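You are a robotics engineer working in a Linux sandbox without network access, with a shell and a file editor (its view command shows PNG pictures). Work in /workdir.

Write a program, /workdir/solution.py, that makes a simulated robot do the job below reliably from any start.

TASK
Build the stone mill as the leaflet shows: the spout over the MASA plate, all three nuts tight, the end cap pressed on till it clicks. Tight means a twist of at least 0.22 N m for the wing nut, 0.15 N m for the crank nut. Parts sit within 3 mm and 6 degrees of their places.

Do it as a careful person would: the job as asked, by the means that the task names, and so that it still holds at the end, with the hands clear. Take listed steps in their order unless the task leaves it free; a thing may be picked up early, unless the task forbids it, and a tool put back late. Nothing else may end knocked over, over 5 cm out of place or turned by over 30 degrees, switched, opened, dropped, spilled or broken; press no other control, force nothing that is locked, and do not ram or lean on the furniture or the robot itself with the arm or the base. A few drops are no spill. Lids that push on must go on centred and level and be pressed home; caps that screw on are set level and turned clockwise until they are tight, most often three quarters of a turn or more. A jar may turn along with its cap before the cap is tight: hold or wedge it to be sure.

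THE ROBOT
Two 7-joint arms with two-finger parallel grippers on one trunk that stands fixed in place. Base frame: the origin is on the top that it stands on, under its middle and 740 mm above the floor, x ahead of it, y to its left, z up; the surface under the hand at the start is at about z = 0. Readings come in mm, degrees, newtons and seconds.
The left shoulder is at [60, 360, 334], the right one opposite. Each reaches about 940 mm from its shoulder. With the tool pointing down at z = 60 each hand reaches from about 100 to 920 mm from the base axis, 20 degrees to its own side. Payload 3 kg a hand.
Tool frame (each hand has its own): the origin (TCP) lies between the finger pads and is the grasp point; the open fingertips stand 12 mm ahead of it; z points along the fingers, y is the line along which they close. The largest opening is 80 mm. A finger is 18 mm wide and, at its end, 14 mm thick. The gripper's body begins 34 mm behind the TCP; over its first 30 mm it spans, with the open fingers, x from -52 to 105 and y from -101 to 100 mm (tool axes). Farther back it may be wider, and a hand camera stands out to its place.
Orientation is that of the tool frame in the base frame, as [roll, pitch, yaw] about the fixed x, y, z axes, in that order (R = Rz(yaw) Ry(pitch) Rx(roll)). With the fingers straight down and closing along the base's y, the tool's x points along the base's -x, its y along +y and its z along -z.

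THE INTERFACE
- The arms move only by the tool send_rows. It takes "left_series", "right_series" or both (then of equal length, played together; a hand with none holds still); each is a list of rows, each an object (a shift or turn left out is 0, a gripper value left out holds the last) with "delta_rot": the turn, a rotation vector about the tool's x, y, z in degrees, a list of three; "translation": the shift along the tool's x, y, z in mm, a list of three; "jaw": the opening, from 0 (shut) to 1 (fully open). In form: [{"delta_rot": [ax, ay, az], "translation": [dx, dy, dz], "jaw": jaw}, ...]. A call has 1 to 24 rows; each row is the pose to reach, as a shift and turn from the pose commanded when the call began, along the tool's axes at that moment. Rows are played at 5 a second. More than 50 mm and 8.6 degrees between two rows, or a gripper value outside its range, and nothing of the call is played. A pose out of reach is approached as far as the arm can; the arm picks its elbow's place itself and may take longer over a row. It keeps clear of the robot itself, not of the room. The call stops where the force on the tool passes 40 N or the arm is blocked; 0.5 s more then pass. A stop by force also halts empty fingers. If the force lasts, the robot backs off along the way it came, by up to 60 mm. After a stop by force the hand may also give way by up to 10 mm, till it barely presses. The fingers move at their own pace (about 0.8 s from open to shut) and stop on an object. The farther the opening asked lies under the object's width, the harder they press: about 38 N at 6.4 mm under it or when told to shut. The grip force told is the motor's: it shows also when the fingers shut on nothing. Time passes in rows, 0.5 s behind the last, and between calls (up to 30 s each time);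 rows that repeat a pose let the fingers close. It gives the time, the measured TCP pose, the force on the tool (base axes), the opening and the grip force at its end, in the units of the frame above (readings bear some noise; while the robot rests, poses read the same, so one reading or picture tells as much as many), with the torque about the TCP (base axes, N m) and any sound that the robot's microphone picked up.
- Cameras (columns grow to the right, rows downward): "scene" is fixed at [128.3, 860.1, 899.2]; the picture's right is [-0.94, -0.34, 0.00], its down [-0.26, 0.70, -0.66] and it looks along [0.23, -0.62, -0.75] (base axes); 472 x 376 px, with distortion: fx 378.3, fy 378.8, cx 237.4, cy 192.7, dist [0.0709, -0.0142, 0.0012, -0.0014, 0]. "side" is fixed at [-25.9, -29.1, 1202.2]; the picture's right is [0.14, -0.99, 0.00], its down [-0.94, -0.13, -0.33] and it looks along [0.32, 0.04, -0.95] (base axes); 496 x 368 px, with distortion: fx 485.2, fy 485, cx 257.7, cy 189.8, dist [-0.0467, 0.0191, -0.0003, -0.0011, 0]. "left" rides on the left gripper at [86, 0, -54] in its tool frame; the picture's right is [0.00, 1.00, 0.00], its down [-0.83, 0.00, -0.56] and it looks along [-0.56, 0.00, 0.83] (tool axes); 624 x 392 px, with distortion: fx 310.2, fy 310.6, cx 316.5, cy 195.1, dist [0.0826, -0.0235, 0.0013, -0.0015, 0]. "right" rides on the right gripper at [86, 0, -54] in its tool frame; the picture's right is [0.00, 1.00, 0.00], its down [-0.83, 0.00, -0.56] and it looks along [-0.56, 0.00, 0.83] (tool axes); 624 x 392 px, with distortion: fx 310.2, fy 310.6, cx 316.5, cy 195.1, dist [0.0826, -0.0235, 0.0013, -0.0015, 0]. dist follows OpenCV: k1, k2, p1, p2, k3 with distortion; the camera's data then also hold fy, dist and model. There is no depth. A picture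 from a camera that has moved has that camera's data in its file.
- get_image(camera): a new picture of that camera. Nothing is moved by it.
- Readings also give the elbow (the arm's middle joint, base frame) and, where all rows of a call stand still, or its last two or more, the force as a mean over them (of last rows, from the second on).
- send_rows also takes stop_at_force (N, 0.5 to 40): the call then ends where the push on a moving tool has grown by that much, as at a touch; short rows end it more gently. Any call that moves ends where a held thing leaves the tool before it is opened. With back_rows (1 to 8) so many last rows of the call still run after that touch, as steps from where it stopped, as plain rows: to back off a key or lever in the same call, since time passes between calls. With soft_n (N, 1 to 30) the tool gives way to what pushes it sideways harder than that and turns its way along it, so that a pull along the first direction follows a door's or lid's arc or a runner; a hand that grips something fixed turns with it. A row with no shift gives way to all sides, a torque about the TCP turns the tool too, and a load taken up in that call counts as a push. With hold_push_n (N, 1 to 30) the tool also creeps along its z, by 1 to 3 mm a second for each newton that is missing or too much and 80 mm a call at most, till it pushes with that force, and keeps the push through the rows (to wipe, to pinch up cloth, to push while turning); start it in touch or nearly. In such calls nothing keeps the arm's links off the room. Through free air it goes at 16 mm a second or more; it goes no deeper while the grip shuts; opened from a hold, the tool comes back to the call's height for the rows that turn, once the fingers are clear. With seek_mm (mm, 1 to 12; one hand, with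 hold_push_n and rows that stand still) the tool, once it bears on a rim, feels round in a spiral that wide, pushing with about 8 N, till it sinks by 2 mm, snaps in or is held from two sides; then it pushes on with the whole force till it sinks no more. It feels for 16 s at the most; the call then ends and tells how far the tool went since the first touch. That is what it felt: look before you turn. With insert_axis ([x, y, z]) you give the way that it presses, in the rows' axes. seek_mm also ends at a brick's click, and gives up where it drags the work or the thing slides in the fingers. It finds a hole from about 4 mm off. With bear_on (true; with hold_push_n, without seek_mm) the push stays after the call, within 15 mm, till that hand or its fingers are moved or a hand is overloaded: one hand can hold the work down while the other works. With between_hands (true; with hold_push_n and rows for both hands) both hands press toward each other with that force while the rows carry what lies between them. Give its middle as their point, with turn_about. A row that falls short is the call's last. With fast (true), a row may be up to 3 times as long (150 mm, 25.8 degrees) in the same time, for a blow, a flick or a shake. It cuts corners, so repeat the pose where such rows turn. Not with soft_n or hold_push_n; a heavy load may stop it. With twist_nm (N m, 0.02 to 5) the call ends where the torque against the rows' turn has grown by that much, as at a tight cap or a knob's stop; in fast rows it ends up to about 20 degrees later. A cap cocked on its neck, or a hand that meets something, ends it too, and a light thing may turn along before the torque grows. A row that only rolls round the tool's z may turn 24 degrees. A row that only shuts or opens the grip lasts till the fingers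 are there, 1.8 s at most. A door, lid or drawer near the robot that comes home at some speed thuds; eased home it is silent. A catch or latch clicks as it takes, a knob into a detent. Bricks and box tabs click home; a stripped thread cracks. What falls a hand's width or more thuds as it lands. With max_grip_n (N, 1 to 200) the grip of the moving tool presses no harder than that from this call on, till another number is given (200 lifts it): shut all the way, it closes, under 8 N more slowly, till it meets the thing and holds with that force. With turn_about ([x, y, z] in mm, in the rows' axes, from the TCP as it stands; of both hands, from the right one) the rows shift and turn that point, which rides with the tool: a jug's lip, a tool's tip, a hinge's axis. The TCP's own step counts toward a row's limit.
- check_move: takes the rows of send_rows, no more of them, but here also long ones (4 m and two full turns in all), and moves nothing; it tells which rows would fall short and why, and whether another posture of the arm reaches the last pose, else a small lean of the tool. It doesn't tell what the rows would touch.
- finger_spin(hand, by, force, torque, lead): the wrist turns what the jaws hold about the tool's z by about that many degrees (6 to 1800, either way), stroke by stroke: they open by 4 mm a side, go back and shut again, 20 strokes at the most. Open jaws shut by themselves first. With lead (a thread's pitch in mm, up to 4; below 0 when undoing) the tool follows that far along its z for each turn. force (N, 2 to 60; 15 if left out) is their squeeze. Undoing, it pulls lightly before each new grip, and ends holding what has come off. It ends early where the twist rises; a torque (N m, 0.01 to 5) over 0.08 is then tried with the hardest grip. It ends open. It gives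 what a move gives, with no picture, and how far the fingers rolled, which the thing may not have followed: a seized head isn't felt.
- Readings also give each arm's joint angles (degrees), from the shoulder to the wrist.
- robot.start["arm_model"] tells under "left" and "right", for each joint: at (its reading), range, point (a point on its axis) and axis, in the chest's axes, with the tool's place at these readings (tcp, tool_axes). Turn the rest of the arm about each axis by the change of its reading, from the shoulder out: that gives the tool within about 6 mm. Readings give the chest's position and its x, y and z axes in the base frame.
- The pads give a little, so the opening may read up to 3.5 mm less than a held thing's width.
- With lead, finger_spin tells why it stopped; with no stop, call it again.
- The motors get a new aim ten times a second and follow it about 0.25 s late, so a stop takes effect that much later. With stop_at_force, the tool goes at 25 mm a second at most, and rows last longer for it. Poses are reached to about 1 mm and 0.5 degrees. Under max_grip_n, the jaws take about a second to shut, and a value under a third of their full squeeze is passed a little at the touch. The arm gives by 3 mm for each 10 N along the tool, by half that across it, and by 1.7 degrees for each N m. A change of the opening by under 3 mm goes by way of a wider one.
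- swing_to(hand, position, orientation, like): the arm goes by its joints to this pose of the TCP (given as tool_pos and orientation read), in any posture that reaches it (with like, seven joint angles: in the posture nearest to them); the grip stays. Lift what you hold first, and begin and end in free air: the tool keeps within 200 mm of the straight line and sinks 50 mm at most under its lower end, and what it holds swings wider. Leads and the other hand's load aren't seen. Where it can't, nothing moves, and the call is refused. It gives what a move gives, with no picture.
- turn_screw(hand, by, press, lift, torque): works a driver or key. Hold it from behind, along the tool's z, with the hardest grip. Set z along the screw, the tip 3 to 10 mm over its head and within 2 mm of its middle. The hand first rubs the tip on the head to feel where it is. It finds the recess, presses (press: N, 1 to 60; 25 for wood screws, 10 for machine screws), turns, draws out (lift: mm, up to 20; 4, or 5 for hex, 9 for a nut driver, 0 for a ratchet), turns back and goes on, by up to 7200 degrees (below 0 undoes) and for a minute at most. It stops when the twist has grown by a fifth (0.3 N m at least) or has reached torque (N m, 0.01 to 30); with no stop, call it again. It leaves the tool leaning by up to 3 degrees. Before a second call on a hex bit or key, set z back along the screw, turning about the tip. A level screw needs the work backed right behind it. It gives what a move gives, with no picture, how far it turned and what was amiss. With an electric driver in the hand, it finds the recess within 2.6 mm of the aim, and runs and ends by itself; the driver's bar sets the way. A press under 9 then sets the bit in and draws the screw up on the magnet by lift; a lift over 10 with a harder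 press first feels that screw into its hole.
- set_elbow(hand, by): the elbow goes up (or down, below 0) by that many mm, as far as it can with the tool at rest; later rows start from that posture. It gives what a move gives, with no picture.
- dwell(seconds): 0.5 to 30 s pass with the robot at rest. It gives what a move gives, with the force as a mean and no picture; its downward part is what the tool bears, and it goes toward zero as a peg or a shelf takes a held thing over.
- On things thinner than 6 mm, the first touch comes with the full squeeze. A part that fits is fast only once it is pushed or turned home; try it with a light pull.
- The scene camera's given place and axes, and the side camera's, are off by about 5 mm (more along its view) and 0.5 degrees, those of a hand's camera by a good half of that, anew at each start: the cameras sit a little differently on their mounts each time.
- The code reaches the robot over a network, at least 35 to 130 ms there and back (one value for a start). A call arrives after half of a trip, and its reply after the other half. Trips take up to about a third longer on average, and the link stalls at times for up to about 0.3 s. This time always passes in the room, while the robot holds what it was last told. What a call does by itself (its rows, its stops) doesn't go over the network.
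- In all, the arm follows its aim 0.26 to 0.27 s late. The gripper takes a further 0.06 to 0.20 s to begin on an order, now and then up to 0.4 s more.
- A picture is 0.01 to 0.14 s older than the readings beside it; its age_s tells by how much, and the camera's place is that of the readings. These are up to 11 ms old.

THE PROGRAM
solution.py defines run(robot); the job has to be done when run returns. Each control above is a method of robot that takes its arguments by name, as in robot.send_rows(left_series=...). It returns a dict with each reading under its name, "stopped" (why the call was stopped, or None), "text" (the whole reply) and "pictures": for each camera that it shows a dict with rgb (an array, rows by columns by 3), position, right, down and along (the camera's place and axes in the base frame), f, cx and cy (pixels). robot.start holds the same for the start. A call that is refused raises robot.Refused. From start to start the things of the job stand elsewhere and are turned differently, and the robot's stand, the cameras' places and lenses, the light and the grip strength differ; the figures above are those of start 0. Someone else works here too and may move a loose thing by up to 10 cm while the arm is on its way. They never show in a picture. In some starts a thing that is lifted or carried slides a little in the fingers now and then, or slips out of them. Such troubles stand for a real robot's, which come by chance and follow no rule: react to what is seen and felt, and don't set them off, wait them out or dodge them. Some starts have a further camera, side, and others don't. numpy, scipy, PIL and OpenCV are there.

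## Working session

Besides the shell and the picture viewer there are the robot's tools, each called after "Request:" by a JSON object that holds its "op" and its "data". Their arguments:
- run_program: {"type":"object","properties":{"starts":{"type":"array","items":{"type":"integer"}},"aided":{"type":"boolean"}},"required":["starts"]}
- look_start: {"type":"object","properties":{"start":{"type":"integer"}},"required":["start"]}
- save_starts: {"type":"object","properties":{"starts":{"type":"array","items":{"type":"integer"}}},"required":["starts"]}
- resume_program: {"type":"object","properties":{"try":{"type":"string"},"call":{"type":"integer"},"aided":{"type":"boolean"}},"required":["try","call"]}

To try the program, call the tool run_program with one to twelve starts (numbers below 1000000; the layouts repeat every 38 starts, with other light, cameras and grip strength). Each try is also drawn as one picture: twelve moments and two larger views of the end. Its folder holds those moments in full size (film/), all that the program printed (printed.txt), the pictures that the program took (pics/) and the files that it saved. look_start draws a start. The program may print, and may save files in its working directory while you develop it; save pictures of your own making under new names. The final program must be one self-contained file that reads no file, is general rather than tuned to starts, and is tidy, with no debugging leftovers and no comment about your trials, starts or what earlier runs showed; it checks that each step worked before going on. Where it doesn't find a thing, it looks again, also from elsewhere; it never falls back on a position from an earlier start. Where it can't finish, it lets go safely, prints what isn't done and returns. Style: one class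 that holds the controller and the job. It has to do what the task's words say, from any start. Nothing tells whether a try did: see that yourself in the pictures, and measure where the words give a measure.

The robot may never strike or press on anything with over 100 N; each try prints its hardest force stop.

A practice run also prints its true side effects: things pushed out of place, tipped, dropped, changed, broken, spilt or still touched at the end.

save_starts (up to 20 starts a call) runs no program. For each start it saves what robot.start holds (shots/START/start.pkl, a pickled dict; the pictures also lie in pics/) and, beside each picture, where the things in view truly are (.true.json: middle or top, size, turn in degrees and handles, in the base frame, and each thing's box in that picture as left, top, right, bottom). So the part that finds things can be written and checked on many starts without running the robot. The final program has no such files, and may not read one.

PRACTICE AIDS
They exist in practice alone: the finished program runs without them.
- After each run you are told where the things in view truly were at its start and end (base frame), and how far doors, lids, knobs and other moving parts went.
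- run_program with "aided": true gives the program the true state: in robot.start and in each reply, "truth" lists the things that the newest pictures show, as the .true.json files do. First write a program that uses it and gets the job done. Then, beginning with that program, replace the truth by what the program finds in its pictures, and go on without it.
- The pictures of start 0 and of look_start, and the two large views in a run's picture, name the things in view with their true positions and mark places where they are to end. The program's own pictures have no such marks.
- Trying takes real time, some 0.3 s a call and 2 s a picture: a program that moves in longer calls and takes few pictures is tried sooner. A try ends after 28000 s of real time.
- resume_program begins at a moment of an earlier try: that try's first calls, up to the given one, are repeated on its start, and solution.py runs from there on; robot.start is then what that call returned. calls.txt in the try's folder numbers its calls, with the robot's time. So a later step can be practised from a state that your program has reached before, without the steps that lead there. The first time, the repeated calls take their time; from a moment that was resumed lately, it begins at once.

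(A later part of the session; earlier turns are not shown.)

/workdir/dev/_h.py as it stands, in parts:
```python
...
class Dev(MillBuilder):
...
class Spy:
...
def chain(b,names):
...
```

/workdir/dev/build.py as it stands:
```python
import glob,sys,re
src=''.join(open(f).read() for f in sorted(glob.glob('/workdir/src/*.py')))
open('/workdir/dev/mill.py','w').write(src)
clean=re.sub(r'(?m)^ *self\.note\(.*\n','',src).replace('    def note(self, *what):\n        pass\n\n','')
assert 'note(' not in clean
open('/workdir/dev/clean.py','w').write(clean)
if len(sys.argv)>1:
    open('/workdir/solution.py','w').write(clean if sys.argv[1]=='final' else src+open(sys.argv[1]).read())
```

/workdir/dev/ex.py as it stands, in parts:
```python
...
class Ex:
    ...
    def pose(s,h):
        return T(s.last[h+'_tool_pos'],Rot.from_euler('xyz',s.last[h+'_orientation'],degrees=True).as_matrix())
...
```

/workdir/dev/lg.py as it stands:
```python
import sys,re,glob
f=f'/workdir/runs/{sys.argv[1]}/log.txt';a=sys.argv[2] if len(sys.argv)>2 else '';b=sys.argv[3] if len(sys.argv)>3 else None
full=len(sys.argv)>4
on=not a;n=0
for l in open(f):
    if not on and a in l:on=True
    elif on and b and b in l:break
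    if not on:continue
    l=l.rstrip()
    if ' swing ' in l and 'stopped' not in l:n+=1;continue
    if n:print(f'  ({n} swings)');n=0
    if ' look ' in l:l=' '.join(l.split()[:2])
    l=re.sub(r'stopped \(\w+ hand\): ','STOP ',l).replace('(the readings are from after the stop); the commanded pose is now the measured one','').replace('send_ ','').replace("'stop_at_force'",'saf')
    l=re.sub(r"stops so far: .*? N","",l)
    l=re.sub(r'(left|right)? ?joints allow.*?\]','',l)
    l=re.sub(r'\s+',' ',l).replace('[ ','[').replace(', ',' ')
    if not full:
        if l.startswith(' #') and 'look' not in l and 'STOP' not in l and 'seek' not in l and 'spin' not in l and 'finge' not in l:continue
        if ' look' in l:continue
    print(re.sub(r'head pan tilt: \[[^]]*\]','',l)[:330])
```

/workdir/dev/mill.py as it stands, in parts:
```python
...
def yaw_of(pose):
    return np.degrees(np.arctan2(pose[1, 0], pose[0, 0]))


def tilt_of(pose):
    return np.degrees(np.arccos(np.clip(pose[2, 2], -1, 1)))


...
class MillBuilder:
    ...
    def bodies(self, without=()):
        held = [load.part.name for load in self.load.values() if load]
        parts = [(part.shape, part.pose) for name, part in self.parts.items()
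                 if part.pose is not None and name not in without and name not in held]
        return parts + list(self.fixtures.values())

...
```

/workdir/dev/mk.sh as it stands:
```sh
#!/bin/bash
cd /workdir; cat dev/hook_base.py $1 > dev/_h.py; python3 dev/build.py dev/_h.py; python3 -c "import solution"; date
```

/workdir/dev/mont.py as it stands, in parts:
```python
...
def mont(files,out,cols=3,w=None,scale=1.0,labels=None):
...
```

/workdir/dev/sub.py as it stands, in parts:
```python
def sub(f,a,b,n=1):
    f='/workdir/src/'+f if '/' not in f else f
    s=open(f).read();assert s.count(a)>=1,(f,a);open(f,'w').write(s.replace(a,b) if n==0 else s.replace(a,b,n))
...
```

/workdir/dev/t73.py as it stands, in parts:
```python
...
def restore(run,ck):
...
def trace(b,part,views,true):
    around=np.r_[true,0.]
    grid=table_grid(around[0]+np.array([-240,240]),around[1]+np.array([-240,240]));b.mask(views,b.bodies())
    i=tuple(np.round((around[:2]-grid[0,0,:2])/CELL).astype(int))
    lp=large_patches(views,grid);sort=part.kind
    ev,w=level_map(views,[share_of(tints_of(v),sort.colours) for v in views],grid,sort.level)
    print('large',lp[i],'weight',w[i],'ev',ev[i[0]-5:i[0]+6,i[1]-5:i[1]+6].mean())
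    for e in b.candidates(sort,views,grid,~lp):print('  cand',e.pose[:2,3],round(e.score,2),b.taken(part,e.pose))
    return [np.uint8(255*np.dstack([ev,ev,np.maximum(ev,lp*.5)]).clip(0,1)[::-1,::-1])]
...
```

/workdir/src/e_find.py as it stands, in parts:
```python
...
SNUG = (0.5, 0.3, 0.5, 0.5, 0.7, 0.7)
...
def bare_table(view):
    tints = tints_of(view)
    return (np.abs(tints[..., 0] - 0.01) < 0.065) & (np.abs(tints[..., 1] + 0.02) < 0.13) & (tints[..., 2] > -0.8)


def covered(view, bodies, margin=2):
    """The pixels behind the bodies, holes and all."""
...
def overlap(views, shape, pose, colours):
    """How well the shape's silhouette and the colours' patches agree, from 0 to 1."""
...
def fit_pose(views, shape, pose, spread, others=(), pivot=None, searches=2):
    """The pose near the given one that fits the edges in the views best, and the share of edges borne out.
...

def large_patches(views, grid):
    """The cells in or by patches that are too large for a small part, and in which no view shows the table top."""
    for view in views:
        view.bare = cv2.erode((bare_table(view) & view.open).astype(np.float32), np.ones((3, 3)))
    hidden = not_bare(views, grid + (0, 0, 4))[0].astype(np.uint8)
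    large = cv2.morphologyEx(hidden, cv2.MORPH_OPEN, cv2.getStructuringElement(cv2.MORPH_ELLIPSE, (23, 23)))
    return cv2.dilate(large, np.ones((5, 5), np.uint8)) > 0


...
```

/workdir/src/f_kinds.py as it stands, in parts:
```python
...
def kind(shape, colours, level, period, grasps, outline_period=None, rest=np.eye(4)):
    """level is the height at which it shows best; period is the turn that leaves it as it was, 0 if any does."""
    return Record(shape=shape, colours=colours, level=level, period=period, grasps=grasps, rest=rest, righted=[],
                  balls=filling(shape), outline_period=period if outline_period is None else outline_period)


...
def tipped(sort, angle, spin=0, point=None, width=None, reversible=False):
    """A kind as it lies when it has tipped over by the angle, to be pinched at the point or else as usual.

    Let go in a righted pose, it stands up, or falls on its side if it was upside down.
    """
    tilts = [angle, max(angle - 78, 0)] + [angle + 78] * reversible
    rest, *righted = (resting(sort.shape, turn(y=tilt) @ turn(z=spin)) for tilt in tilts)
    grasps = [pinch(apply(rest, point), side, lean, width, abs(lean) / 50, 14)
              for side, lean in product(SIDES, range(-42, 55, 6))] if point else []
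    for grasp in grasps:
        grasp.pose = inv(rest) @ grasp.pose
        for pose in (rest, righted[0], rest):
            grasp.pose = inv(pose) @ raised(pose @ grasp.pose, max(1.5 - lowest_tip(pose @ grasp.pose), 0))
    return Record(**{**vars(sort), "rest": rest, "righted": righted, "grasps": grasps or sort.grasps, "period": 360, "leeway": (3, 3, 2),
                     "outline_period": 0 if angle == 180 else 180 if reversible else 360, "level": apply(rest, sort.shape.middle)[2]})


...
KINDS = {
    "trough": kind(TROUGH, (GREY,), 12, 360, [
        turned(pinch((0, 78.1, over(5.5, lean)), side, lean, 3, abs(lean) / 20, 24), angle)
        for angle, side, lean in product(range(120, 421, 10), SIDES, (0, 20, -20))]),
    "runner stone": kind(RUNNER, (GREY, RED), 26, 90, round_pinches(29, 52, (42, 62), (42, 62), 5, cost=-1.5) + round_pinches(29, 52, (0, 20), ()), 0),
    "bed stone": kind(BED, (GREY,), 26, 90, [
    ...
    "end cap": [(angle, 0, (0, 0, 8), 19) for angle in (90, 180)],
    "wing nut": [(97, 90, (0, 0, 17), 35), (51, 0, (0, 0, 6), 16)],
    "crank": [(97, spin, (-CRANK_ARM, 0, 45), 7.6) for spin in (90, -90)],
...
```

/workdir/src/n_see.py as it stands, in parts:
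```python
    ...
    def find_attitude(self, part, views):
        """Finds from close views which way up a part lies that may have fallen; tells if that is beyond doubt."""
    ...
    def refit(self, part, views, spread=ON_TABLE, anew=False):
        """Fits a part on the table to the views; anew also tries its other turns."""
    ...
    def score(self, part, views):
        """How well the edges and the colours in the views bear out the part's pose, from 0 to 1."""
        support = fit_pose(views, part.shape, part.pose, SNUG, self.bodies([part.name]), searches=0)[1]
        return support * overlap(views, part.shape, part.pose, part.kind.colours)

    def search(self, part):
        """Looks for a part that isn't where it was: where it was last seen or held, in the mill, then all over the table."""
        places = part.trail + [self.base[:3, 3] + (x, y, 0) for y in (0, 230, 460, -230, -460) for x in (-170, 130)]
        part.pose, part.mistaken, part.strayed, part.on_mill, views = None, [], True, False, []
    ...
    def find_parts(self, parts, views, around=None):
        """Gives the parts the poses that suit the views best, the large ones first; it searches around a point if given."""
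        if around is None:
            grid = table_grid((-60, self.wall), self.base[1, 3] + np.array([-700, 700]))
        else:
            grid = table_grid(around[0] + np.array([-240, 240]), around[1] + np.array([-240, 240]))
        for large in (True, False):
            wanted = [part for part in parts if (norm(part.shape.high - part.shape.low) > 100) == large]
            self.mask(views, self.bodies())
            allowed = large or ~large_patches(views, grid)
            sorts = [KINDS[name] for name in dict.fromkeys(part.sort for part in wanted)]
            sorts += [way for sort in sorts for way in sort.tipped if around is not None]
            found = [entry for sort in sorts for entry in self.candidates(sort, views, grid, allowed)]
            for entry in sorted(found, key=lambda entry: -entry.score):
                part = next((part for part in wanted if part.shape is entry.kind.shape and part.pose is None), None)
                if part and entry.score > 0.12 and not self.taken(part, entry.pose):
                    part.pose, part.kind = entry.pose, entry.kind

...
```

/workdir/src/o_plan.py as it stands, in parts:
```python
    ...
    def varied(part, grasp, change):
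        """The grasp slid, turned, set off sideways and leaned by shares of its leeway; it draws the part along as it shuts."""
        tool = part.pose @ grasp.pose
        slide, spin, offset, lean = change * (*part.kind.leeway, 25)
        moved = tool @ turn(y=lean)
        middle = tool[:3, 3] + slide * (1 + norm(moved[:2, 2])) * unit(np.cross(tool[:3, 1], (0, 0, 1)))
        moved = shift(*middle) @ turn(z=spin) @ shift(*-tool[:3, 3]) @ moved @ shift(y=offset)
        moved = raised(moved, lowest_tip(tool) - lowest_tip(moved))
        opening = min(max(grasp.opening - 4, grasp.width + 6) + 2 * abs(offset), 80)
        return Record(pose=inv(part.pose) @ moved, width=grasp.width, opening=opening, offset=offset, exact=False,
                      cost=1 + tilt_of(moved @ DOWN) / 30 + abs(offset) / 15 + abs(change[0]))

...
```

```bash
cd /workdir; export OMP_NUM_THREADS=1 OPENBLAS_NUM_THREADS=1; cat dev/t76.py; python3 dev/lg.py 034_start59 "PART second wing nut" "zzz" | cut -c1-220 | tail -70
```

```text
# support / overlap of true and false poses in come_down views
from t73 import *
import re
rng=np.random.default_rng(0);R=[]
NAMES={n.replace(' ',''):n for n in ORDER}
fs=sorted(glob.glob('/workdir/runs/03[1-4]_*/v*-come_down.pkl'))[int(sys.argv[1])::2]
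worlds={}
for f in fs:
    run=f.split('/')[-2];name=NAMES[f.split('/')[-1].split('_')[1].split('-')[0]]
    if 'wing' not in name and rng.random()>0.3:continue
    v=loadv(f)
    if run not in worlds:worlds={run:restore(run,'survey')}
    b=worlds[run]
    for k,(P,st) in v.world.items():b.parts[k].pose,b.parts[k].seated=P,st
    p=b.parts[name]
    if p.seated or tilt_of(p.pose@inv(p.kind.rest))>10:continue
    others=b.bodies([name]);b.mask([v],others);row=[]
    for k in range(2):
        a=rng.uniform(0,7);P=shift(*(k*rng.uniform(28,45)*np.array([np.cos(a),np.sin(a)])))@p.pose
        P=fit_pose([v],p.shape,P,(3,3,1,.01,.01,5),others)[0]
        row+=[fit_pose([v],p.shape,P,SNUG,others,searches=0)[1],overlap([v],p.shape,P,p.kind.colours)]
    R.append((p.sort,run,v.name,*row))
pickle.dump(R,open(f'/tmp/cd{sys.argv[1]}.pkl','wb'))
  (3 swings)
 slid [-0.01 0.05 -0.0 -0.01 0.01 0.12] 0.53 0.47
  (1 swings)
 slid [-0.02 0.0 -0.03 -0.0 -0.02 0.09] 0.54 0.47
  (5 swings)
  (4 swings)
  (6 swings)
 attitude [(np.float64(0.43) 0) (np.float64(0.05) 97) (np.float64(0.21) 51)]
INSPECT second wing nut True 0.44 (array([408.4 204.8]) np.float64(29.2))
 plan second wing nut left True 2.41 [0.0 0.0 15.5 0.0 -0.0 0.0]
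  (8 swings)
 confirm [-0.52 -0.15 0.0 0.0 -0.0 0.04] 0.39
 confirm [0.13 0.02 -0.28 0.0 -0.0 0.06] 0.28
 grasp [-0.81 0.05 -1.11 -0.25 -0.06 0.12] 0.59 15.0
  (1 swings)
 #594 1142.2 swing l like[27. 4. -1.5 147.8 -4.6 23.6 17. ] q[20.2 3.4 -0.5 155.4 -6.5 17.3 47.6] -> [453.8 216.6 116.4] [-178.7 4.3 -158.1] F[0.7 0.4 -0.8] M[-0.01 0.02 -0.01] o0.0 g33.4 STOP the held thing left the too
CHECKPOINT trouble7 594
 TROUBLE the second wing nut slipped out of the fingers
  (2 swings)
  (1 swings)
  (2 swings)
 attitude [(np.float64(0.08) 0) (np.float64(0.05) 97) (np.float64(0.1) 51)]
  (3 swings)
 attitude [(np.float64(0.07) 0) (np.float64(0.05) 97) (np.float64(0.09) 51)]
  (4 swings)
 attitude [(np.float64(0.07) 0) (np.float64(0.04) 97) (np.float64(0.08) 51)]
INSPECT second wing nut False None None
  (2 swings)
  (2 swings)
  (1 swings)
  (3 swings)
  (1 swings)
  (2 swings)
  (2 swings)
  (4 swings)
  (2 swings)
  (2 swings)
  (1 swings)
  (3 swings)
 attitude [(np.float64(0.05) 0) (np.float64(0.05) 97) (np.float64(0.06) 51)]
  (3 swings)
 attitude [(np.float64(0.03) 0) (np.float64(0.03) 97) (np.float64(0.06) 51)]
INSPECT second wing nut False None None
  (1 swings)
CHECKPOINT trouble8 655
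 TROUBLE the second wing nut is nowhere to be seen
  (3 swings)
  (1 swings)
  (2 swings)
 attitude [(np.float64(0.08) 0) (np.float64(0.07) 97) (np.float64(0.11) 51)]
INSPECT second wing nut False None None
  (3 swings)
  (2 swings)
  (3 swings)
  (3 swings)
  (1 swings)
  (2 swings)
  (2 swings)
  (4 swings)
  (2 swings)
  (2 swings)
  (1 swings)
  (3 swings)
 attitude [(np.float64(0.06) 0) (np.float64(0.05) 97) (np.float64(0.06) 51)]
  (3 swings)
 attitude [(np.float64(0.03) 0) (np.float64(0.03) 97) (np.float64(0.06) 51)]
INSPECT second wing nut False None None
  (1 swings)
CHECKPOINT trouble9 710
 TROUBLE the second wing nut is nowhere to be seen
```

```bash
cd /workdir/dev; export OMP_NUM_THREADS=1 OPENBLAS_NUM_THREADS=1; python3 lg.py 034_start59 "PART second wing nut" "zzz" | cut -c1-200 | head -60; cat t72.py; python3 t72.py 034_start59 498 261 5 594 660
```

```text
PART second wing nut
 plan second wing nut left False 7.52 [0.58 2.09 20.88 -21.61 -24.25 -81.39]
  (5 swings)
 confirm [-0.18 1.28 -0.0 0.0 -0.0 0.15] 0.07
CHECKPOINT trouble3 460
 TROUBLE the second wing nut is not where it was
  (4 swings)
  (1 swings)
  (3 swings)
 attitude [(np.float64(0.29) 0) (np.float64(0.1) 97) (np.float64(0.12) 51)]
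INSPECT second wing nut True 0.29 (array([395.3 139.8]) np.float64(-7.0))
 plan second wing nut right False 7.69 [0.0 -0.13 20.91 -22.09 -25.0 -80.8]
  (8 swings)
 confirm [1.02 3.44 -0.0 -0.0 0.0 -0.06] 0.06
CHECKPOINT trouble4 482
 TROUBLE the second wing nut is not where it was
  (6 swings)
  (1 swings)
  (3 swings)
 attitude [(np.float64(0.28) 0) (np.float64(0.05) 97) (np.float64(0.12) 51)]
INSPECT second wing nut True 0.28 (array([395.5 139.5]) np.float64(-7.0))
 plan second wing nut left False 8.07 [8.34 4.49 20.01 -15.12 10.83 107.97]
  (7 swings)
 confirm [0.08 -0.26 0.0 0.0 0.0 -0.09] 0.31
 confirm [0.19 0.05 0.01 0.0 0.0 -0.03] 0.21
CHECKPOINT trouble5 510
 TROUBLE the fingers missed the second wing nut
 plan second wing nut right False 9.47 [9.57 5.52 20.34 -19.33 13.05 110.66]
  (8 swings)
 confirm [2.54 -1.16 -0.0 0.0 0.0 -0.82] 0.02
CHECKPOINT trouble6 521
 TROUBLE the second wing nut is not where it was
  (6 swings)
  (2 swings)
  (6 swings)
 attitude [(np.float64(0.32) 0) (np.float64(0.06) 97) (np.float64(0.11) 51)]
INSPECT second wing nut True 0.32 (array([407.6 132.5]) np.float64(102.4))
 plan second wing nut left False 10.38 [2.19 -10.75 17.88 30.13 -2.58 167.66]
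  (2 swings)
 confirm [0.59 -0.5 -0.0 -0.0 -0.0 -0.59] 0.21
 confirm [-0.1 0.09 -0.16 0.0 -0.0 0.12] 0.09
 grasp [-1.11 10.52 0.59 2.13 -0.06 6.44] 0.47 13.8
  (3 swings)
 slid [-0.01 0.05 -0.0 -0.01 0.01 0.12] 0.53 0.47
  (1 swings)
 slid [-0.02 0.0 -0.03 -0.0 -0.02 0.09] 0.54 0.47
  (5 swings)
  (4 swings)
  (6 swings)
 attitude [(np.float64(0.43) 0) (np.float64(0.05) 97) (np.float64(0.21) 51)]
INSPECT second wing nut True 0.44 (array([408.4 204.8]) np.float64(29.2))
 plan second wing nut left True 2.41 [0.0 0.0 15.5 0.0 -0.0 0.0]
  (8 swings)
 confirm [-0.52 -0.15 0.0 0.0 -0.0 0.04] 0.39
 confirm [0.13 0.02 -0.28 0.0 -0.0 0.06] 0.28
 grasp [-0.81 0.05 -1.11 -0.25 -0.06 0.12] 0.59 15.0
  (1 swings)
 #594 1142.2 swing l like[27. 4. -1.5 147.8 -4.6 23.6 17. ] q[20.2 3.4 -0.5 155.4 -6.5 17.3 47.6] -> [453.8 216.6 116.4] [-178.7 4.3 -158.1] F[0.7 0.4 -0.8] M[-0.01 0.02 -0.01] o0.0 g33.4 STOP the hel
CHECKPOINT trouble7 594
 TROUBLE the second wing nut slipped out of the fingers
# crops around a true point in many views:  t72.py RUN x y z n1 n2 ...
from ov import *
def crop(v,pt,size=300,half=40):
    loc=apply(inv(v.camera),[pt]);px=project(v,loc)[0]
    if loc[0,2]<20 or not in_picture(v,px[None],-5)[0]:return None
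    r=half*v.focal[0]/loc[0,2];k=size/2/r
    M=np.array([[-k,0,size/2+k*px[0]],[0,-k,size/2+k*px[1]]])
    im=cv2.warpAffine(np.ascontiguousarray(v.rgb[:,:,::-1]),M,(size,size),flags=cv2.INTER_CUBIC)
    cv2.putText(im,v.name[:26]+f' {norm(loc):.0f}',(3,size-6),0,.4,(255,255,255),1);return im
if __name__=='__main__':
    run=sys.argv[1];pt=list(map(float,sys.argv[2:5]));lo,hi=int(sys.argv[5]),int(sys.argv[6]);ims=[]
    for f in sorted(glob.glob(f'/workdir/runs/{run}/v[0-9]*.pkl')):
        n=int(f.split('/v')[-1].split('_')[0])
        if lo<=n<=hi:
            im=crop(loadv(f),pt)
            if im is not None:ims.append(im)
    mont(ims[:20],'/workdir/v/'+(sys.argv[7] if len(sys.argv)>7 else 'a')+'.png',5)
```

View /workdir/v/a.png

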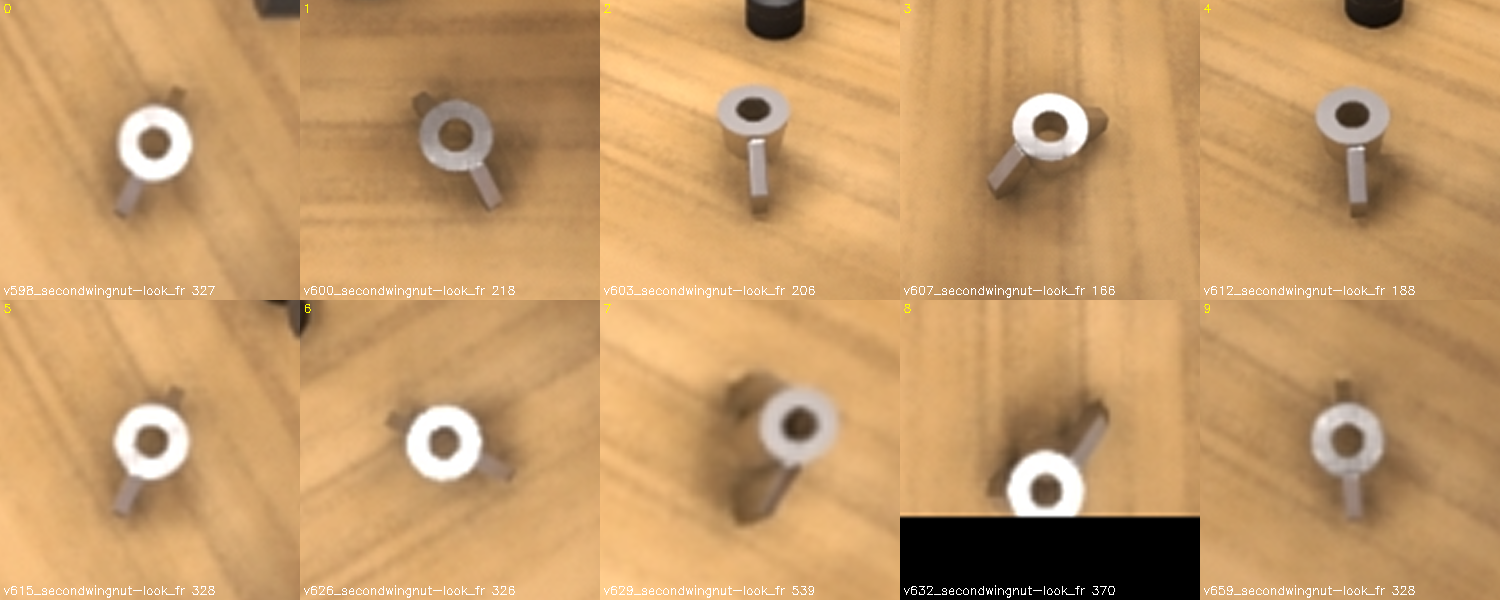

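```bash
cd /workdir; export OMP_NUM_THREADS=1 OPENBLAS_NUM_THREADS=1; cat src/b_parts.py; grep -n "wing" runs/034_start59/printed.txt | tail -3 | cut -c1-300; ls runs/034_start59 | grep -v "^v" | head -30
```

```text
# ---------------------------------------------------------------- the parts

def bore(profile, make=lathe, through=True):
    """A hole that opens upward and, if through, downward too."""
    (low, first), (high, last) = profile[0], profile[-1]
    return make([(low - 20, first)] * through + list(profile) + [(high + 20, last)], hole=True)


def post(y):
    return [lathe([(18, 15.7), (21.5, 15.7), (29, 9), (133, 8.7), (136.4, 10.8), (140, 10.8)], y=y),
            lathe([(140, 3.9), (164, 3.9), (165, 3.1)], y=y)]


def wing(side):
    return loft([(3.2, side * 7.5, 1.5, 2, 0), (11.3, side * 11.5, 5.5, 2, 0), (14.8, side * 13, 5, 2, 0),
                 (20.7, side * 15.3, 2.5, 2, 0)])


POST_Y = 112
BASE = solid(block((-85, 85), (-135, 135), (0, 18)), square([(18, 16), (31, 16)]), square([(31, 14.8), (34, 14.8)]),
             *post(POST_Y), *post(-POST_Y), bore([(4, 6.35), (31, 6.35)], through=False), bore([(31, 7.4), (34, 7.4)], through=False),
             *[lathe([(18, 5.5), (19, 5.3)], x, y) for x, y in product((-68, 68), (-118, 118))])
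TROUGH = solid(lathe([(0, 79.6), (24, 79.6)]), block((-108, -70), (-21, 21), (0, 24)),
               bore([(3.5, 76.6), (24, 76.6)], through=False), block((-130, -60), (-18, 18), (3.5, 24, 44), hole=True),
               bore([(0, 16.5), (3.5, 16.5)], square))
BED = solid(lathe([(0, 55.1), (30.2, 55.1)]), bore([(0, 16.7), (30.2, 16.7)], square))
SPINDLE = solid(lathe([(0, 4.5), (2.5, 6), (49, 6)]), square([(49, 6), (122, 6), (124, 5)]), lathe([(124, 6), (162, 6)]),
                square([(162, 4.2), (178, 4.2)]), lathe([(178, 3), (190, 3)]))
RUNNER = solid(lathe([(0, 55), (22.7, 55), (25.9, 49.1), (26.7, 26)]), lathe([(26, 25.9), (42.4, 25.9), (43.6, 24)]),
               bore([(0, 21), (43.6, 21)]), block((-21.5, 21.5), (-4.9, 4.9), (2, 13.9)), square([(2, 10.3), (14, 10.3)]),
               bore([(2, 7.1), (14, 7.1)], square))
WORM = solid(lathe([(0, 11.05), (50, 11.05)]), bore([(0, 6.65), (50, 6.65)], square))
HOPPER = solid(lathe([(0, 29.5), (18.5, 29.5), (50, 58.9), (54, 58.9)]), bore([(0, 26.3), (18.5, 26.3), (50, 54.4), (54, 54.4)]))
BRIDGE = solid(block((-125.5, 125.5), (-13, 13), (0, 12)), lathe([(0, 21), (12, 21)]), bore([(0, 9.1), (12, 9.1)]),
               *[lathe([(z, 4.1) for z in (-20, 0, 12, 32)], x, hole=True) for x in (-POST_Y, POST_Y)])
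BUSH = solid(lathe([(0, 7.8), (2.5, 7.8)]), lathe([(2.5, 9), (13, 9)]), lathe([(13, 14), (22, 14)]), bore([(0, 6.2), (22, 6.2)]))
WING_NUT = solid(lathe([(0, 8.9), (12, 7.55)]), wing(1), wing(-1), bore([(0, 4.1), (12, 4.1)]))
CRANK_ARM = 75.5
CRANK = solid(lathe([(0, 12), (18, 12)]), block((-CRANK_ARM, 0), (-8, 8), (0, 9.3)),
              lathe([(0, 12), (9.3, 12)], -CRANK_ARM), lathe([(9.3, 3.75), (72.3, 3.75), (73.3, 2.8)], -CRANK_ARM),
              bore([(0, 4.5), (18, 4.5)], square))
CRANK_NUT = solid(lathe([(0, 8.5), (5.5, 8.5)]), lathe([(5.5, 13), (16, 13)]), bore([(0, 3), (16, 3)]))
GRIP_PROFILE, GRIP_FOOT = np.array([(0, 10.5), (8, 12.6), (28, 13.8), (47, 12.3), (55.3, 10.5)]), 9.5
GRIP = solid(lathe(GRIP_PROFILE), bore([(0, 5), (55.3, 5)]))
CRANK_WITH_GRIP = solid(lathe(GRIP_PROFILE + (GRIP_FOOT, 0), -CRANK_ARM), *CRANK.lofts)
CAP = solid(lathe([(0, 8.4), (1.2, 9.4), (13.6, 9.4), (15.8, 5.7)]))
LEAFLET = solid(block((-96, 96), (-210, 210), (0, 3)), loft([(0, -94, 2, 210, 0), (265, 56, 2, 210, 0)]),
                loft([(0, 0, 90, 140, 0), (200, 25, 5, 140, 0)]))
SPINDLE_FOOT, CRANK_FOOT = 4.0, 163.7
NUT_HOME = {"wing nut": 151.7, "crank nut": 182.3}
NUT_LEAD = {"wing nut": 1.25, "crank nut": 1.0}
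NUT_TWIST = {"wing nut": 0.4, "crank nut": 0.32}
ON_PIN = ("grip", "end cap")
DROOP = 4.0
UNSEEN = solid(block((150, 900), (-1200, 1400), (0, 280)))
NEIGHBOURS = ((-250, 610, 110), (60, 690, 280), (-250, 860, 250))
ORDER = ("trough", "bed stone", "spindle", "runner stone", "feed worm", "hopper", "bridge", "bush", "first wing nut",
         "second wing nut", "crank", "crank nut", "grip", "end cap")
KEEP_FREE = solid(block((-150, 110), (-135, 135), (0, 50)))
9:1370s the second wing nut is nowhere to be seen
10:Giving up: the second wing nut is nowhere to be seen.
11:Not done: second wing nut, crank, crank nut, grip, end cap
calls.txt
ck_bedstone.pkl
ck_bridge.pkl
ck_bush.pkl
ck_feedworm.pkl
ck_firstwingnut.pkl
ck_hopper.pkl
ck_runnerstone.pkl
ck_spindle.pkl
ck_spindle_aside.pkl
ck_survey.pkl
ck_trouble1.pkl
ck_trouble2.pkl
ck_trouble3.pkl
ck_trouble4.pkl
ck_trouble5.pkl
ck_trouble6.pkl
ck_trouble7.pkl
ck_trouble8.pkl
ck_trouble9.pkl
ck_trough.pkl
film
film.png
log.txt
pics
printed.txt
solution.py
```

```bash
cd /workdir; export OMP_NUM_THREADS=1 OPENBLAS_NUM_THREADS=1; cat dev/t74.py; cat > /tmp/e1.py <<'EOF'
import sys; sys.path.insert(0,'dev')
from sub import *
sub('e_find.py','''def large_patches(views, grid):
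    """The cells in or by patches that are too large for a small part, and in which no view shows the table top."""
    for view in views:
        view.bare = cv2.erode((bare_table(view) & view.open).astype(np.float32), np.ones((3, 3)))
''','''def large_patches(views, grid, known):
    """The cells in or by patches that are too large for a small part, and in which no view shows the table top or a known body."""
    for view in views:
        view.bare = cv2.erode((bare_table(view) & view.open | covered(view, known, 3)).astype(np.float32), np.ones((3, 3)))
''')
sub('n_see.py','''~large_patches(views, grid)''','''~large_patches(views, grid, () if around is None else self.bodies())''')
sub('n_see.py','''        """How well the edges and the colours in the views bear out the part's pose, from 0 to 1."""
        support = fit_pose(views, part.shape, part.pose, SNUG, self.bodies([part.name]), searches=0)[1]
        return support * overlap(views, part.shape, part.pose, part.kind.colours)
''','''        """How well the edges and the colours in the views bear out the part's pose, from 0 to 1.

        A wing nut's sides mirror the table's colour, so its edges count on their own if they fit well.
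        """
        support = fit_pose(views, part.shape, part.pose, SNUG, self.bodies([part.name]), searches=0)[1]
        return support * max(overlap(views, part.shape, part.pose, part.kind.colours), 2 * (support - 0.27) * (part.sort == "wing nut"))
''')
sub('f_kinds.py','''"outline_period": 0 if angle == 180 else''','''"outline_period": sort.outline_period if angle == 180 else''')
sub('f_kinds.py','''(51, 0, (0, 0, 6), 16)],''','''(51, 0, (0, 0, 6), 16), (180, 0, (0, 0, 6), 16)],''')
sub('o_plan.py','''        slide, spin, offset, lean = change * (*part.kind.leeway, 25)
''','''        play = 0.15 if part.sort == "wing nut" and grasp.width > 30 else 1
        slide, spin, offset, lean = change * (*part.kind.leeway, 25) * (1, play, play, 1)
''')
EOF
python3 /tmp/e1.py; dev/mk.sh dev/h13.py; cd dev; sed -i 's/large_patches(views,grid);/large_patches(views,grid,b.bodies());/' t73.py; cat > t77.py <<'EOF'
from t73 import *
def V_(run,n):return V(run,n)
b=restore('034_start62','trouble1');p=b.parts['second wing nut']
for n in (467,469,509):
    trace(b,p,[V('034_start62',n)],(286,64))
    p.pose=None;p.mistaken=[];b.find_parts([p],[V('034_start62',n)],np.array([286,64,0.]));print(n,None if p.pose is None else (p.pose[:3,3],tilt_of(p.pose)))
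    p.kind=KINDS[p.sort]
b=restore('034_start59','trouble7');p=b.parts['second wing nut'];b.note=lambda *a:print(*a)
for n in (598,615,626,659):
    p.pose=None;p.mistaken=[];b.find_parts([p],[V('034_start59',n)],np.array([450,216,0.]));print(n,None if p.pose is None else (p.pose[:3,3],tilt_of(p.pose)))
    vs=[V('034_start59',600)]
    for m in (603,607,612):
        vs.append(V('034_start59',m));print(b.find_attitude(p,vs),p.pose[:3,3],yaw_of(p.pose))
    b.refit(p,vs,anew=True);print(b.score(p,vs))
mont([cv2.resize(np.zeros((10,10,3),np.uint8),(400,400))],'/workdir/v/b.png',4)
EOF
python3 t77.py
```

```text
from t73 import *
W=pickle.load(open('/workdir/dev/worlds.pkl','rb'))
def surveyed(run):
    b=restore(run,'survey');vs=[loadv(f) for f in sorted(glob.glob(f'/workdir/runs/{run}/v0[0-3]?_-look*.pkl'))]
    for v in vs:v.camera=v.told@b.mount[v.hand]
    b.wall=1000.;b.mask(vs);return b,vs
if __name__=='__main__':
  ims=[]
  for run in ('034_start52','032_start165','034_start50'):
    b,views=surveyed(run);self=b;T=W[int(run.split('start')[1])%38]['leaflet']
    grid = table_grid((self.base[0, 3] + 60, 950), (self.base[1, 3] - 600, self.base[1, 3] + 600))
    for view in views:view.bare = cv2.erode((bare_table(view) & view.open).astype(np.float32), np.ones((3, 3)))
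    taken = not_bare(views, grid)[0]
    self.wall = np.percentile(np.where(taken, 0, grid[..., 0]).max(0), 70) + 3
    taken = np.where(grid[..., 0] < self.wall - 4, taken, 0.5).astype(np.float32)
    print(run,'true',T[:2,3],yaw_of(T),fit_pose(best_views(views,T[:3,3],6),LEAFLET,T,ON_TABLE)[1])
    for pose in likely_places(taken, grid, LEAFLET, turn(z=-16), 33, 4):
        P,s=fit_pose(best_views(views, pose[:3, 3], 6), LEAFLET, pose, ON_TABLE);print('  ',pose[:2,3],round(yaw_of(pose)),P[:2,3],round(yaw_of(P)),round(s,3))
    ims.append(cv2.resize(np.uint8(255*np.dstack([taken]*3))[::-1,::-1],(800,340)))
    v=best_views(views,T[:3,3],6)[0];ims.append(cv2.resize(overlay(v,[(LEAFLET,T)],800,box=[[0,0],[623,391]])[130:670],(800,540)))
  mont(ims,'/workdir/v/a.png',2)
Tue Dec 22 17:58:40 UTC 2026
large False weight 0.9998577611296977 ev 0.5452053
  cand [286.6  64.4] 0.36 False
467 (array([286.6,  64.4,  -0. ]), np.float64(2.2588727439225506e-06))
large False weight 1e-06 ev 0.004636633
  cand [367.94 150.01] 0.0 False
469 (array([287.26,  64.13,  -0.  ]), np.float64(2.4148365394514667e-06))
large False weight 1e-06 ev 0.021450153
  cand [504. 120.] 0.0 False
509 (array([285.23,  63.68,  -0.  ]), np.float64(4.353408482428142e-06))
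598 (array([497.4 , 260.78,  20.7 ]), np.float64(179.99999914622634))
attitude [(np.float64(0.08), 0), (np.float64(0.05), 97), (np.float64(0.1), 51), (np.float64(0.34), 180)]
True [497.36 259.55  21.44] -146.00450457212543
attitude [(np.float64(0.07), 0), (np.float64(0.04), 97), (np.float64(0.09), 51), (np.float64(0.31), 180)]
True [497.37 259.59  21.54] -146.03625799684986
attitude [(np.float64(0.07), 0), (np.float64(0.05), 97), (np.float64(0.09), 51), (np.float64(0.32), 180)]
True [497.39 259.7   21.49] -146.08170020156362
0.35406522623487
615 (array([497.09, 261.03,  20.7 ]), np.float64(179.99999487735812))
attitude [(np.float64(0.08), 0), (np.float64(0.05), 97), (np.float64(0.1), 51), (np.float64(0.33), 180)]
True [497.36 259.55  21.44] -146.01795792661218
attitude [(np.float64(0.07), 0), (np.float64(0.05), 97), (np.float64(0.08), 51), (np.float64(0.31), 180)]
True [497.37 259.59  21.54] -146.04564072579197
attitude [(np.float64(0.07), 0), (np.float64(0.05), 97), (np.float64(0.09), 51), (np.float64(0.32), 180)]
True [497.4  259.7   21.49] -146.11219863557878
0.35441375272102893
626 (array([499.11, 261.12,  20.7 ]), np.float64(179.9999973001307))
attitude [(np.float64(0.09), 0), (np.float64(0.07), 97), (np.float64(0.1), 51), (np.float64(0.33), 180)]
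True [497.43 259.57  21.38] -146.03878612291507
attitude [(np.float64(0.07), 0), (np.float64(0.05), 97), (np.float64(0.09), 51), (np.float64(0.31), 180)]
True [497.38 259.59  21.54] -146.02820061595918
attitude [(np.float64(0.07), 0), (np.float64(0.05), 97), (np.float64(0.09), 51), (np.float64(0.32), 180)]
True [497.4  259.7   21.49] -146.08804380385448
0.3538264374857316
659 (array([497.43, 261.46,  20.7 ]), np.float64(179.99999852122068))
attitude [(np.float64(0.09), 0), (np.float64(0.05), 97), (np.float64(0.1), 51), (np.float64(0.34), 180)]
True [497.36 259.56  21.44] -146.0138823981816
attitude [(np.float64(0.07), 0), (np.float64(0.05), 97), (np.float64(0.09), 51), (np.float64(0.31), 180)]
True [497.36 259.62  21.55] -145.7308744467039
attitude [(np.float64(0.07), 0), (np.float64(0.05), 97), (np.float64(0.08), 51), (np.float64(0.32), 180)]
True [497.38 259.72  21.51] -145.78589774391298
0.3547028326459998
```

```bash
cd /workdir; cat dev/hook_base.py; for f in dev/h1[0-9].py; do echo "== $f"; cat $f; done; sed -n 590,597p runs/034_start59/calls.txt
```

```text
import pickle,time,os,json,sys,traceback
np.set_printoptions(precision=1,suppress=True,linewidth=200)
LOG=open('log.txt','w') if os.path.basename(os.getcwd())!='workdir' else sys.stdout
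def log(*a):print(*a,file=LOG,flush=True)
KEYS=('mount','bias','base','parts','fixtures','wall','clutter','load','extra')
class Dev(MillBuilder):
    nv=0;nc=0;tag='';extra=None
    def call(self,control,**a):
        t=time.time();h=a.get('hand') or ('left' if 'left_series' in a else 'right');t0=self.state['t']
        try:r=super().call(control,**a)
        except self.robot.Refused as e:
            log('  REFUSED',control,e);raise
        self.nc+=1;s=self.state
        x={k:v for k,v in a.items() if 'series' not in k and k not in('hand','position','orientation','like')}
        if control=='swing_to':x=f"like{np.array(a['like'])} q{self.joints(h)}"
        if control=='send_rows':r0=a[h+'_series'];x=f"n{len(r0)} {np.array(r0[-1]['translation'])}{np.array(r0[-1]['delta_rot'])} {x or ''}"
        tx=' '.join(l for l in r['text'].split('\n') if not any(l.startswith(k) for k in('left_','right_','chest','t: ','stopped (')) and 'joints allow' not in l)
        log(f"  #{self.nc} {s['t']:.1f} {control[:5]} {h[0]} {x or ''} -> {s[h+'_tool_pos']} {s[h+'_orientation']} F{s[h+'_force']} M{s[h+'_moment']} o{s[h+'_opening']} g{s[h+'_grip_force']} {r['stopped'] or ''} {tx[:400]}")
        return r
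    def look(self,hand):
        v=super().look(hand);self.nc+=1
        v.tag=self.tag+'-'+sys._getframe(1).f_code.co_name
        d={k:x for k,x in vars(v).items() if k!='tones'};d['rgb']=cv2.imencode('.png',v.rgb)[1]
        d['world']={n:(p.pose,p.seated) for n,p in self.parts.items()};d['load']={h:l and (l.part.name,l.pose) for h,l in self.load.items()};d['base']=self.base
        pickle.dump(d,open(f'v{self.nc:03d}_{v.tag.replace(" ","")}.pkl','wb'));log(f'  #{self.nc} look',hand,v.tag)
        return v
    def save(self,name):
        pickle.dump({'nc':self.nc,'st':{k:v for k,v in self.state.items() if k not in('pictures','truth')},**{k:getattr(self,k) for k in KEYS}},open(f'ck_{name.replace(" ","")}.pkl','wb'));log('CHECKPOINT',name,self.nc)
    def restore(self,f):
        d=pickle.load(open(f,'rb'))
        for k,v in d.items():setattr(self,k,v)
        self.bias={h:np.eye(4) for h in self.HANDS}
        for p in self.parts.values():
            for k,v in vars(self.new_part(p.name)).items():
                if k in('kind','shape') or not hasattr(p,k):setattr(p,k,v)
    def inspect(self,part):
        self.tag=part.name;r=super().inspect(part);log('INSPECT',part.name,part.proven,None if part.pose is None or not r else round(self.score(part,r),2),None if part.pose is None else (part.pose[:2,3],round(yaw_of(part.pose),1)));return r
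    def note(self,*a):
        if a[0]=='TROUBLE':print(f"{self.state['t']:.0f}s",a[1]);self.ntr=getattr(self,'ntr',0)+1;self.save(f'trouble{self.ntr}')
        log('   ',*[np.round(x,2).tolist() if isinstance(x,(np.ndarray,float,np.floating)) else x for x in a])
    def persist(self,part,work):
        self.tag=part.name;log('PART',part.name);super().persist(part,work);self.save(part.name+('' if part.seated else '_aside'))
    def cheat(self):
        s=self.s=int(os.getcwd().split('_start')[1].split('/')[0]);w=pickle.load(open('/workdir/dev/worlds.pkl','rb'))[s%38]
        self.base=w['base'];self.wall=w['wall'];bx,by=self.base[:2,3]
        self.fixtures={'base':(BASE,self.base),'leaflet':(LEAFLET,w['leaflet']),'div':(solid(block((-96,96),(-55,2),(0,88)),lathe([(0,102),(52,60)],190,-194),lathe([(0,90),(58,60)],-60,-179)),shift(bx+30,by-506))}
        for n,P in w['parts'].items():self.parts[n].pose=P;self.parts[n].proven=True
        self.park('right');views=[]
        for h,k in(('left',1),('right',-1)):
            for d in((-100,120*k,0),(60,0,0),(-60,-60*k,0)):views+=self.look_from_above([h],self.base[:3,3]+d,380)
        self.calibrate(views);self.fixtures['base']=(BASE,self.base);log('CAL',self.base[:2,3],yaw_of(self.base),[untwist(m) for m in self.mount.values()]);self.save('cheat')
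TN={'trough':('masa trough',(-14.5,0,12)),'bed stone':('bed stone',(0,0,15)),'runner stone':('runner stone',(0,0,22)),'feed worm':('feed worm',(0,0,25)),'hopper':('corn hopper',(0,0,27)),'bridge':('mill bridge',(0,0,6)),'bush':('bearing bush',(0,0,11)),'crank':('mill crank',(-37.5,0,37)),'grip':('crank grip',(0,0,27.5)),'wing nut':('wing nut',(0,0,10.5)),'crank nut':('crank nut',(0,0,8)),'end cap':('end cap',(0,0,8)),'spindle':('mill spindle',(0,0,95))}
class Spy:
    def __init__(s,r):s.r=r;s.truth=None
    def __getattr__(s,k):return getattr(s.r,k)
    def get_image(s,**a):
        x=s.r.get_image(**a);s.truth=x.get('truth');return x
def tline(b,part,pose):
    T=getattr(b.robot,'truth',None)
    if not T or pose is None:return ''
    n,c=TN[part.sort];c=apply(pose,c);ts=[t for t in T if t['name']==n]
    if not ts:return f'{part.name}:unseen'
    t=min(ts,key=lambda t:norm(t['centre']-c))
    return f"{part.name}: true-bel{np.array(t['centre'])-c} @{np.array(t['centre'])-b.base[:3,3]} yaw{t['yaw']:.0f}/{yaw_of(pose):.1f} tilt{t['tilt']}/{tilt_of(pose):.1f} z{t['foot_top_z']}"
def truthlog(b,*names):
    o=[tline(b,l.part,b.carried(h)) for h,l in b.load.items() if l]+[tline(b,b.parts[n],b.parts[n].pose) for n in names]
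    if any(o):log('    TRUE',' | '.join(o))
def _wrap(name,after):
    f=getattr(MillBuilder,name)
    def g(self,*a,**k):
        r=f(self,*a,**k);after(self,*a);return r
    setattr(Dev,name,g)
_wrap('sight_mate',lambda b,v:truthlog(b,*[n for n in('spindle','crank') if b.parts[n].seated][-1:]))
_wrap('check_seat',lambda b,p,*a:truthlog(b,p.name,*['spindle']*(b.parts['spindle'].seated and p.name!='spindle')))
_wrap('find_crank',lambda b:truthlog(b,'crank','crank nut'))
_wrap('tighten',lambda b,p,*a:truthlog(b,p.name))
def chain(b,names):
    for n in names:
        p=b.parts[n]
        try:b.persist(p,b.fit_part)
        except Exception as e:
            log('FAILED',n,repr(e),traceback.format_exc() if not isinstance(e,Trouble) else '');print('FAILED',n,e)
            for h,l in b.load.items():
                if l:b.look(h);truthlog(b)
            return False
    return True
== dev/h10.py
def run(robot):
    b=Dev(Spy(robot));b.cheat()
    if b.s in(6,25,1):
        b.make_room();chain(b,ORDER)
    else:
        chain(b,['spindle','bridge','bush','first wing nut','second wing nut','crank','crank nut','grip','end cap'])
    print('t',b.state['t'])
== dev/h11.py
def run(robot):
    b=Dev(robot);out=[]
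    def ray(hand,poses,tag):
        rel=inv(b.aim[hand])@np.array(poses)
        rows=[dict(translation=s[:3].tolist(),delta_rot=s[3:].tolist()) for s in map(untwist,rel)]
        try:t=robot.check_move(**{hand+'_series':rows})['text']
        except robot.Refused as e:t='REFUSED '+str(e)
        out.append(dict(hand=hand,poses=np.array(poses),tag=tag,text=t,q={h:b.joints(h) for h in b.HANDS}))
        if len(out)<4:log(t)
    def pose(c,az,r,z,yaw,lean):
        return shift(c[0],c[1],z)@turn(z=az)@shift(r)@turn(z=yaw)@turn(y=lean)@DOWN
    def go(hand,q):
        P=tool_poses(b.arms[hand],np.array(q,float))[0]
        b.call('swing_to',hand=hand,position=P[:3,3].tolist(),orientation=Rotation.from_matrix(P[:3,:3]).as_euler('xyz',degrees=True).tolist(),like=list(q));b.expect(hand,None)
    go('right',[-65,-15,0,115,0,80,-45])
    L=(60,360);R=(60,-360)
    for q,nm in(([0,-15,0,115,0,80,-45],'n'),([0,-30,0,160,140,-30,-140],'f')):
        if nm=='f':
            qq,ok=solve_joints(b.arms['left'],np.array([pose(L,30,260,260,180,20)]),[[-30,0,0,150,140,0,-100]],40,.5);log(qq,ok);q=qq[0]
        go('left',q)
        for z in(15,70,140):
            for yaw,lean in((0,0),(90,0),(180,0),(-90,0),(45,0),(135,0),(180,20),(180,40),(180,55),(150,40),(0,-20),(0,-40),(90,30),(-90,30)):
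                ray('left',[pose(L,20*(nm=='f'),r,z,yaw,lean) for r in np.linspace(330,100,24)],('own',nm,z,yaw,lean))
    go('left',[0,-15,0,115,0,80,-45])
    for z in(15,70,140):
        for yaw,lean in((0,0),(90,0),(180,0),(-90,0),(180,30),(180,55),(0,-30),(90,30)):
            ray('left',[pose(R,55,r,z,yaw,lean) for r in np.linspace(330,100,24)],('other','n',z,yaw,lean))
            ray('left',[pose((0,0),10,r,z,yaw,lean) for r in np.linspace(290,60,24)],('pole','n',z,yaw,lean))
    # hand against hand
    for yaw in(0,90,180,45):
        qq,c=b.postures('right',np.array([[pose((400,-100),0,0,330,yaw,0)]]));go('right',qq[0])
        for az in(90,135):
          for dz,y2,lean in((-30,180,90),(-30,0,-90),(-130,180,60),(-130,0,-60),(-30,0,-75),(0,90,0),(0,0,0)):
            ray('left',[pose((400,-100),az,r,330+dz,y2,lean) for r in np.linspace(270,40,24)],('hand',yaw,az,dz,y2,lean))
    pickle.dump(out,open('rays.pkl','wb'))
== dev/h12.py
def _w(self,hand,part,angle):
    if part.sort=='wing nut':return MillBuilder.wrench(self,hand,part,angle)
    def tl():self.look(hand);truthlog(self,'crank','crank nut')
    tl()
    for br in(0,12,20,20,28):
        if self.joints(hand)[6]>75:
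            self.play(hand,[np.eye(4)],40);self.play(hand,[turn(z=-20*k) for k in range(1,4)]+[turn(z=-60)],[40,40,40,0]);log('BACK')
        log('EXP',br);MillBuilder.wrench(self,hand,part,39,br);tl()
    return True
Dev.wrench=_w
def run(robot):
    b=Dev(Spy(robot));b.restore('/workdir/runs/020_start1/ck_crank.pkl')
    c=b.parts['crank'];log(untwist(inv(b.base)@c.pose))
    c.pose=shift(*b.base[:2,3],163.7)@turn(z=yaw_of(c.pose))@turn(y=-4)
    chain(b,['crank nut','grip','end cap'])
    print('t',b.state['t'])
== dev/h13.py
def run(robot):
    b=Dev(Spy(robot))
    sv=b.survey
    def survey():
        sv();b.save('survey');log('BASE',b.base[:2,3],yaw_of(b.base),b.wall,[untwist(m) for m in b.mount.values()])
    b.survey=survey
    try:b.run()
    except Exception:log('CRASH',traceback.format_exc());print(traceback.format_exc()[-600:])
    print('t',b.state['t'],'cpu',round(time.process_time()))
== dev/h14.py
def tr(b,part,near=None):
    n=TN[part.sort][0];ts=[t for t in (b.robot.truth or []) if t['name']==n]
    if near is not None:ts.sort(key=lambda t:norm(np.array(t['centre'][:2])-near[:2]))
    return ts[0] if ts else None
def drop(b,name,H,speed,tilt,rng):
    p=b.parts[name];b.tag=name
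    st=b.holds(p);move=b.best_transfer(st,st,b.transfer_costs(st,st),False);hand=move.hand
    b.pick(p,move)
    for poses in b.free_poses(p):
        mv=b.plan_carry(hand,np.concatenate([like_poses(q,p.kind) for q in poses[:4]]),H)
        if mv.cost<6:break
    b.travel(hand,mv.place_joints)
    if tilt:
        lean=np.degrees(np.arcsin(b.tool(hand)[2,0]))
        b.glide(hand,(b.commanded(hand)@turn(y=-tilt if lean>10 else tilt),20))
    at=b.carried(hand)[:3,3];b.load[hand]=None;p.pose=None
    a=rng.uniform(0,7);d=np.array([np.cos(a),np.sin(a),0])*speed/5;C=b.commanded(hand)
    if speed:b.glide(hand,(shift(*-2*d)@C,40))
    C=b.commanded(hand)
    b.play(hand,[inv(C)@shift(*d*k)@C for k in range(1,5)],[0,move.grasp.opening,move.grasp.opening,move.grasp.opening])
    b.call('dwell',seconds=2)
    b.glide(hand,(raised(b.commanded(hand),max(130-H,1)),30));b.set_jaws(hand,60)
    b.tag=name+'wide';b.look_from_above(b.HANDS,at*(1,1,0),330);t=tr(b,p,at)
    log('DROP',name,H,speed,tilt,'at',at,'->',t and (np.array(t['centre'])-at*(1,1,0),t))
    pickle.dump(t,open(f't{b.nc:03d}.pkl','wb'))
    if not t:return False
    c=np.array(t['centre']);p.pose=shift(c[0],c[1],0)@turn(z=t['yaw']+(180 if name=='crank' else 0))@shift(*-np.array(TN[p.sort][1])*(1,1,0))
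    if t['tilt']>20:
        for el in((74,86,62,50),(50,62)):
            b.tag=name+'near';b.look_from_above(b.HANDS,c,190+0.3*norm(p.shape.high-p.shape.low) if el[0]>60 else 130,el);t=tr(b,p,at);pickle.dump(t,open(f't{b.nc:03d}.pkl','wb'));log('   again',t and (t['centre'],t['tilt'],t['yaw']))
    return t and t['tilt']<20
def run(robot):
    b=Dev(Spy(robot));b.cheat();rng=np.random.default_rng(b.s)
    names=['feed worm','grip','bush','crank nut','end cap','first wing nut','second wing nut','hopper','crank']
    up={n:True for n in names}
    for rnd in range(3):
        for n in names:
            if not up[n]:continue
            H,speed,tilt=[(rng.uniform(45,80),0,0),(rng.uniform(120,250),rng.uniform(60,200),0),(rng.uniform(100,160),150,45)][rnd]
            try:up[n]=drop(b,n,H,speed,tilt,rng)
            except Exception as e:
                log('EXC',n,repr(e));up[n]=False
                for h in b.HANDS:
                    try:b.load[h]=None;b.set_jaws(h,60);b.withdraw(h)
                    except Exception:pass
    print('t',b.state['t'])
590 1137.6 s send_rows
591 1137.7 s get_image
592 1139.5 s send_rows
593 1141.0 s swing_to
594 1142.2 s swing_to
595 1143.5 s send_rows
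596 1145.4 s swing_to
597 1146.6 s swing_to
```

```bash
cd /workdir; cat > dev/h15.py <<'EOF'
def run(robot):
    b=Dev(Spy(robot));b.restore('/workdir/runs/034_start59/ck_trouble7.pkl');b.shaken=True
    for p in b.parts.values():p.shunned=[]
    chain(b,['second wing nut'])
    print('t',b.state['t'])
EOF
dev/mk.sh dev/h15.py
```

```text
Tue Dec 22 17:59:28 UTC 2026
```

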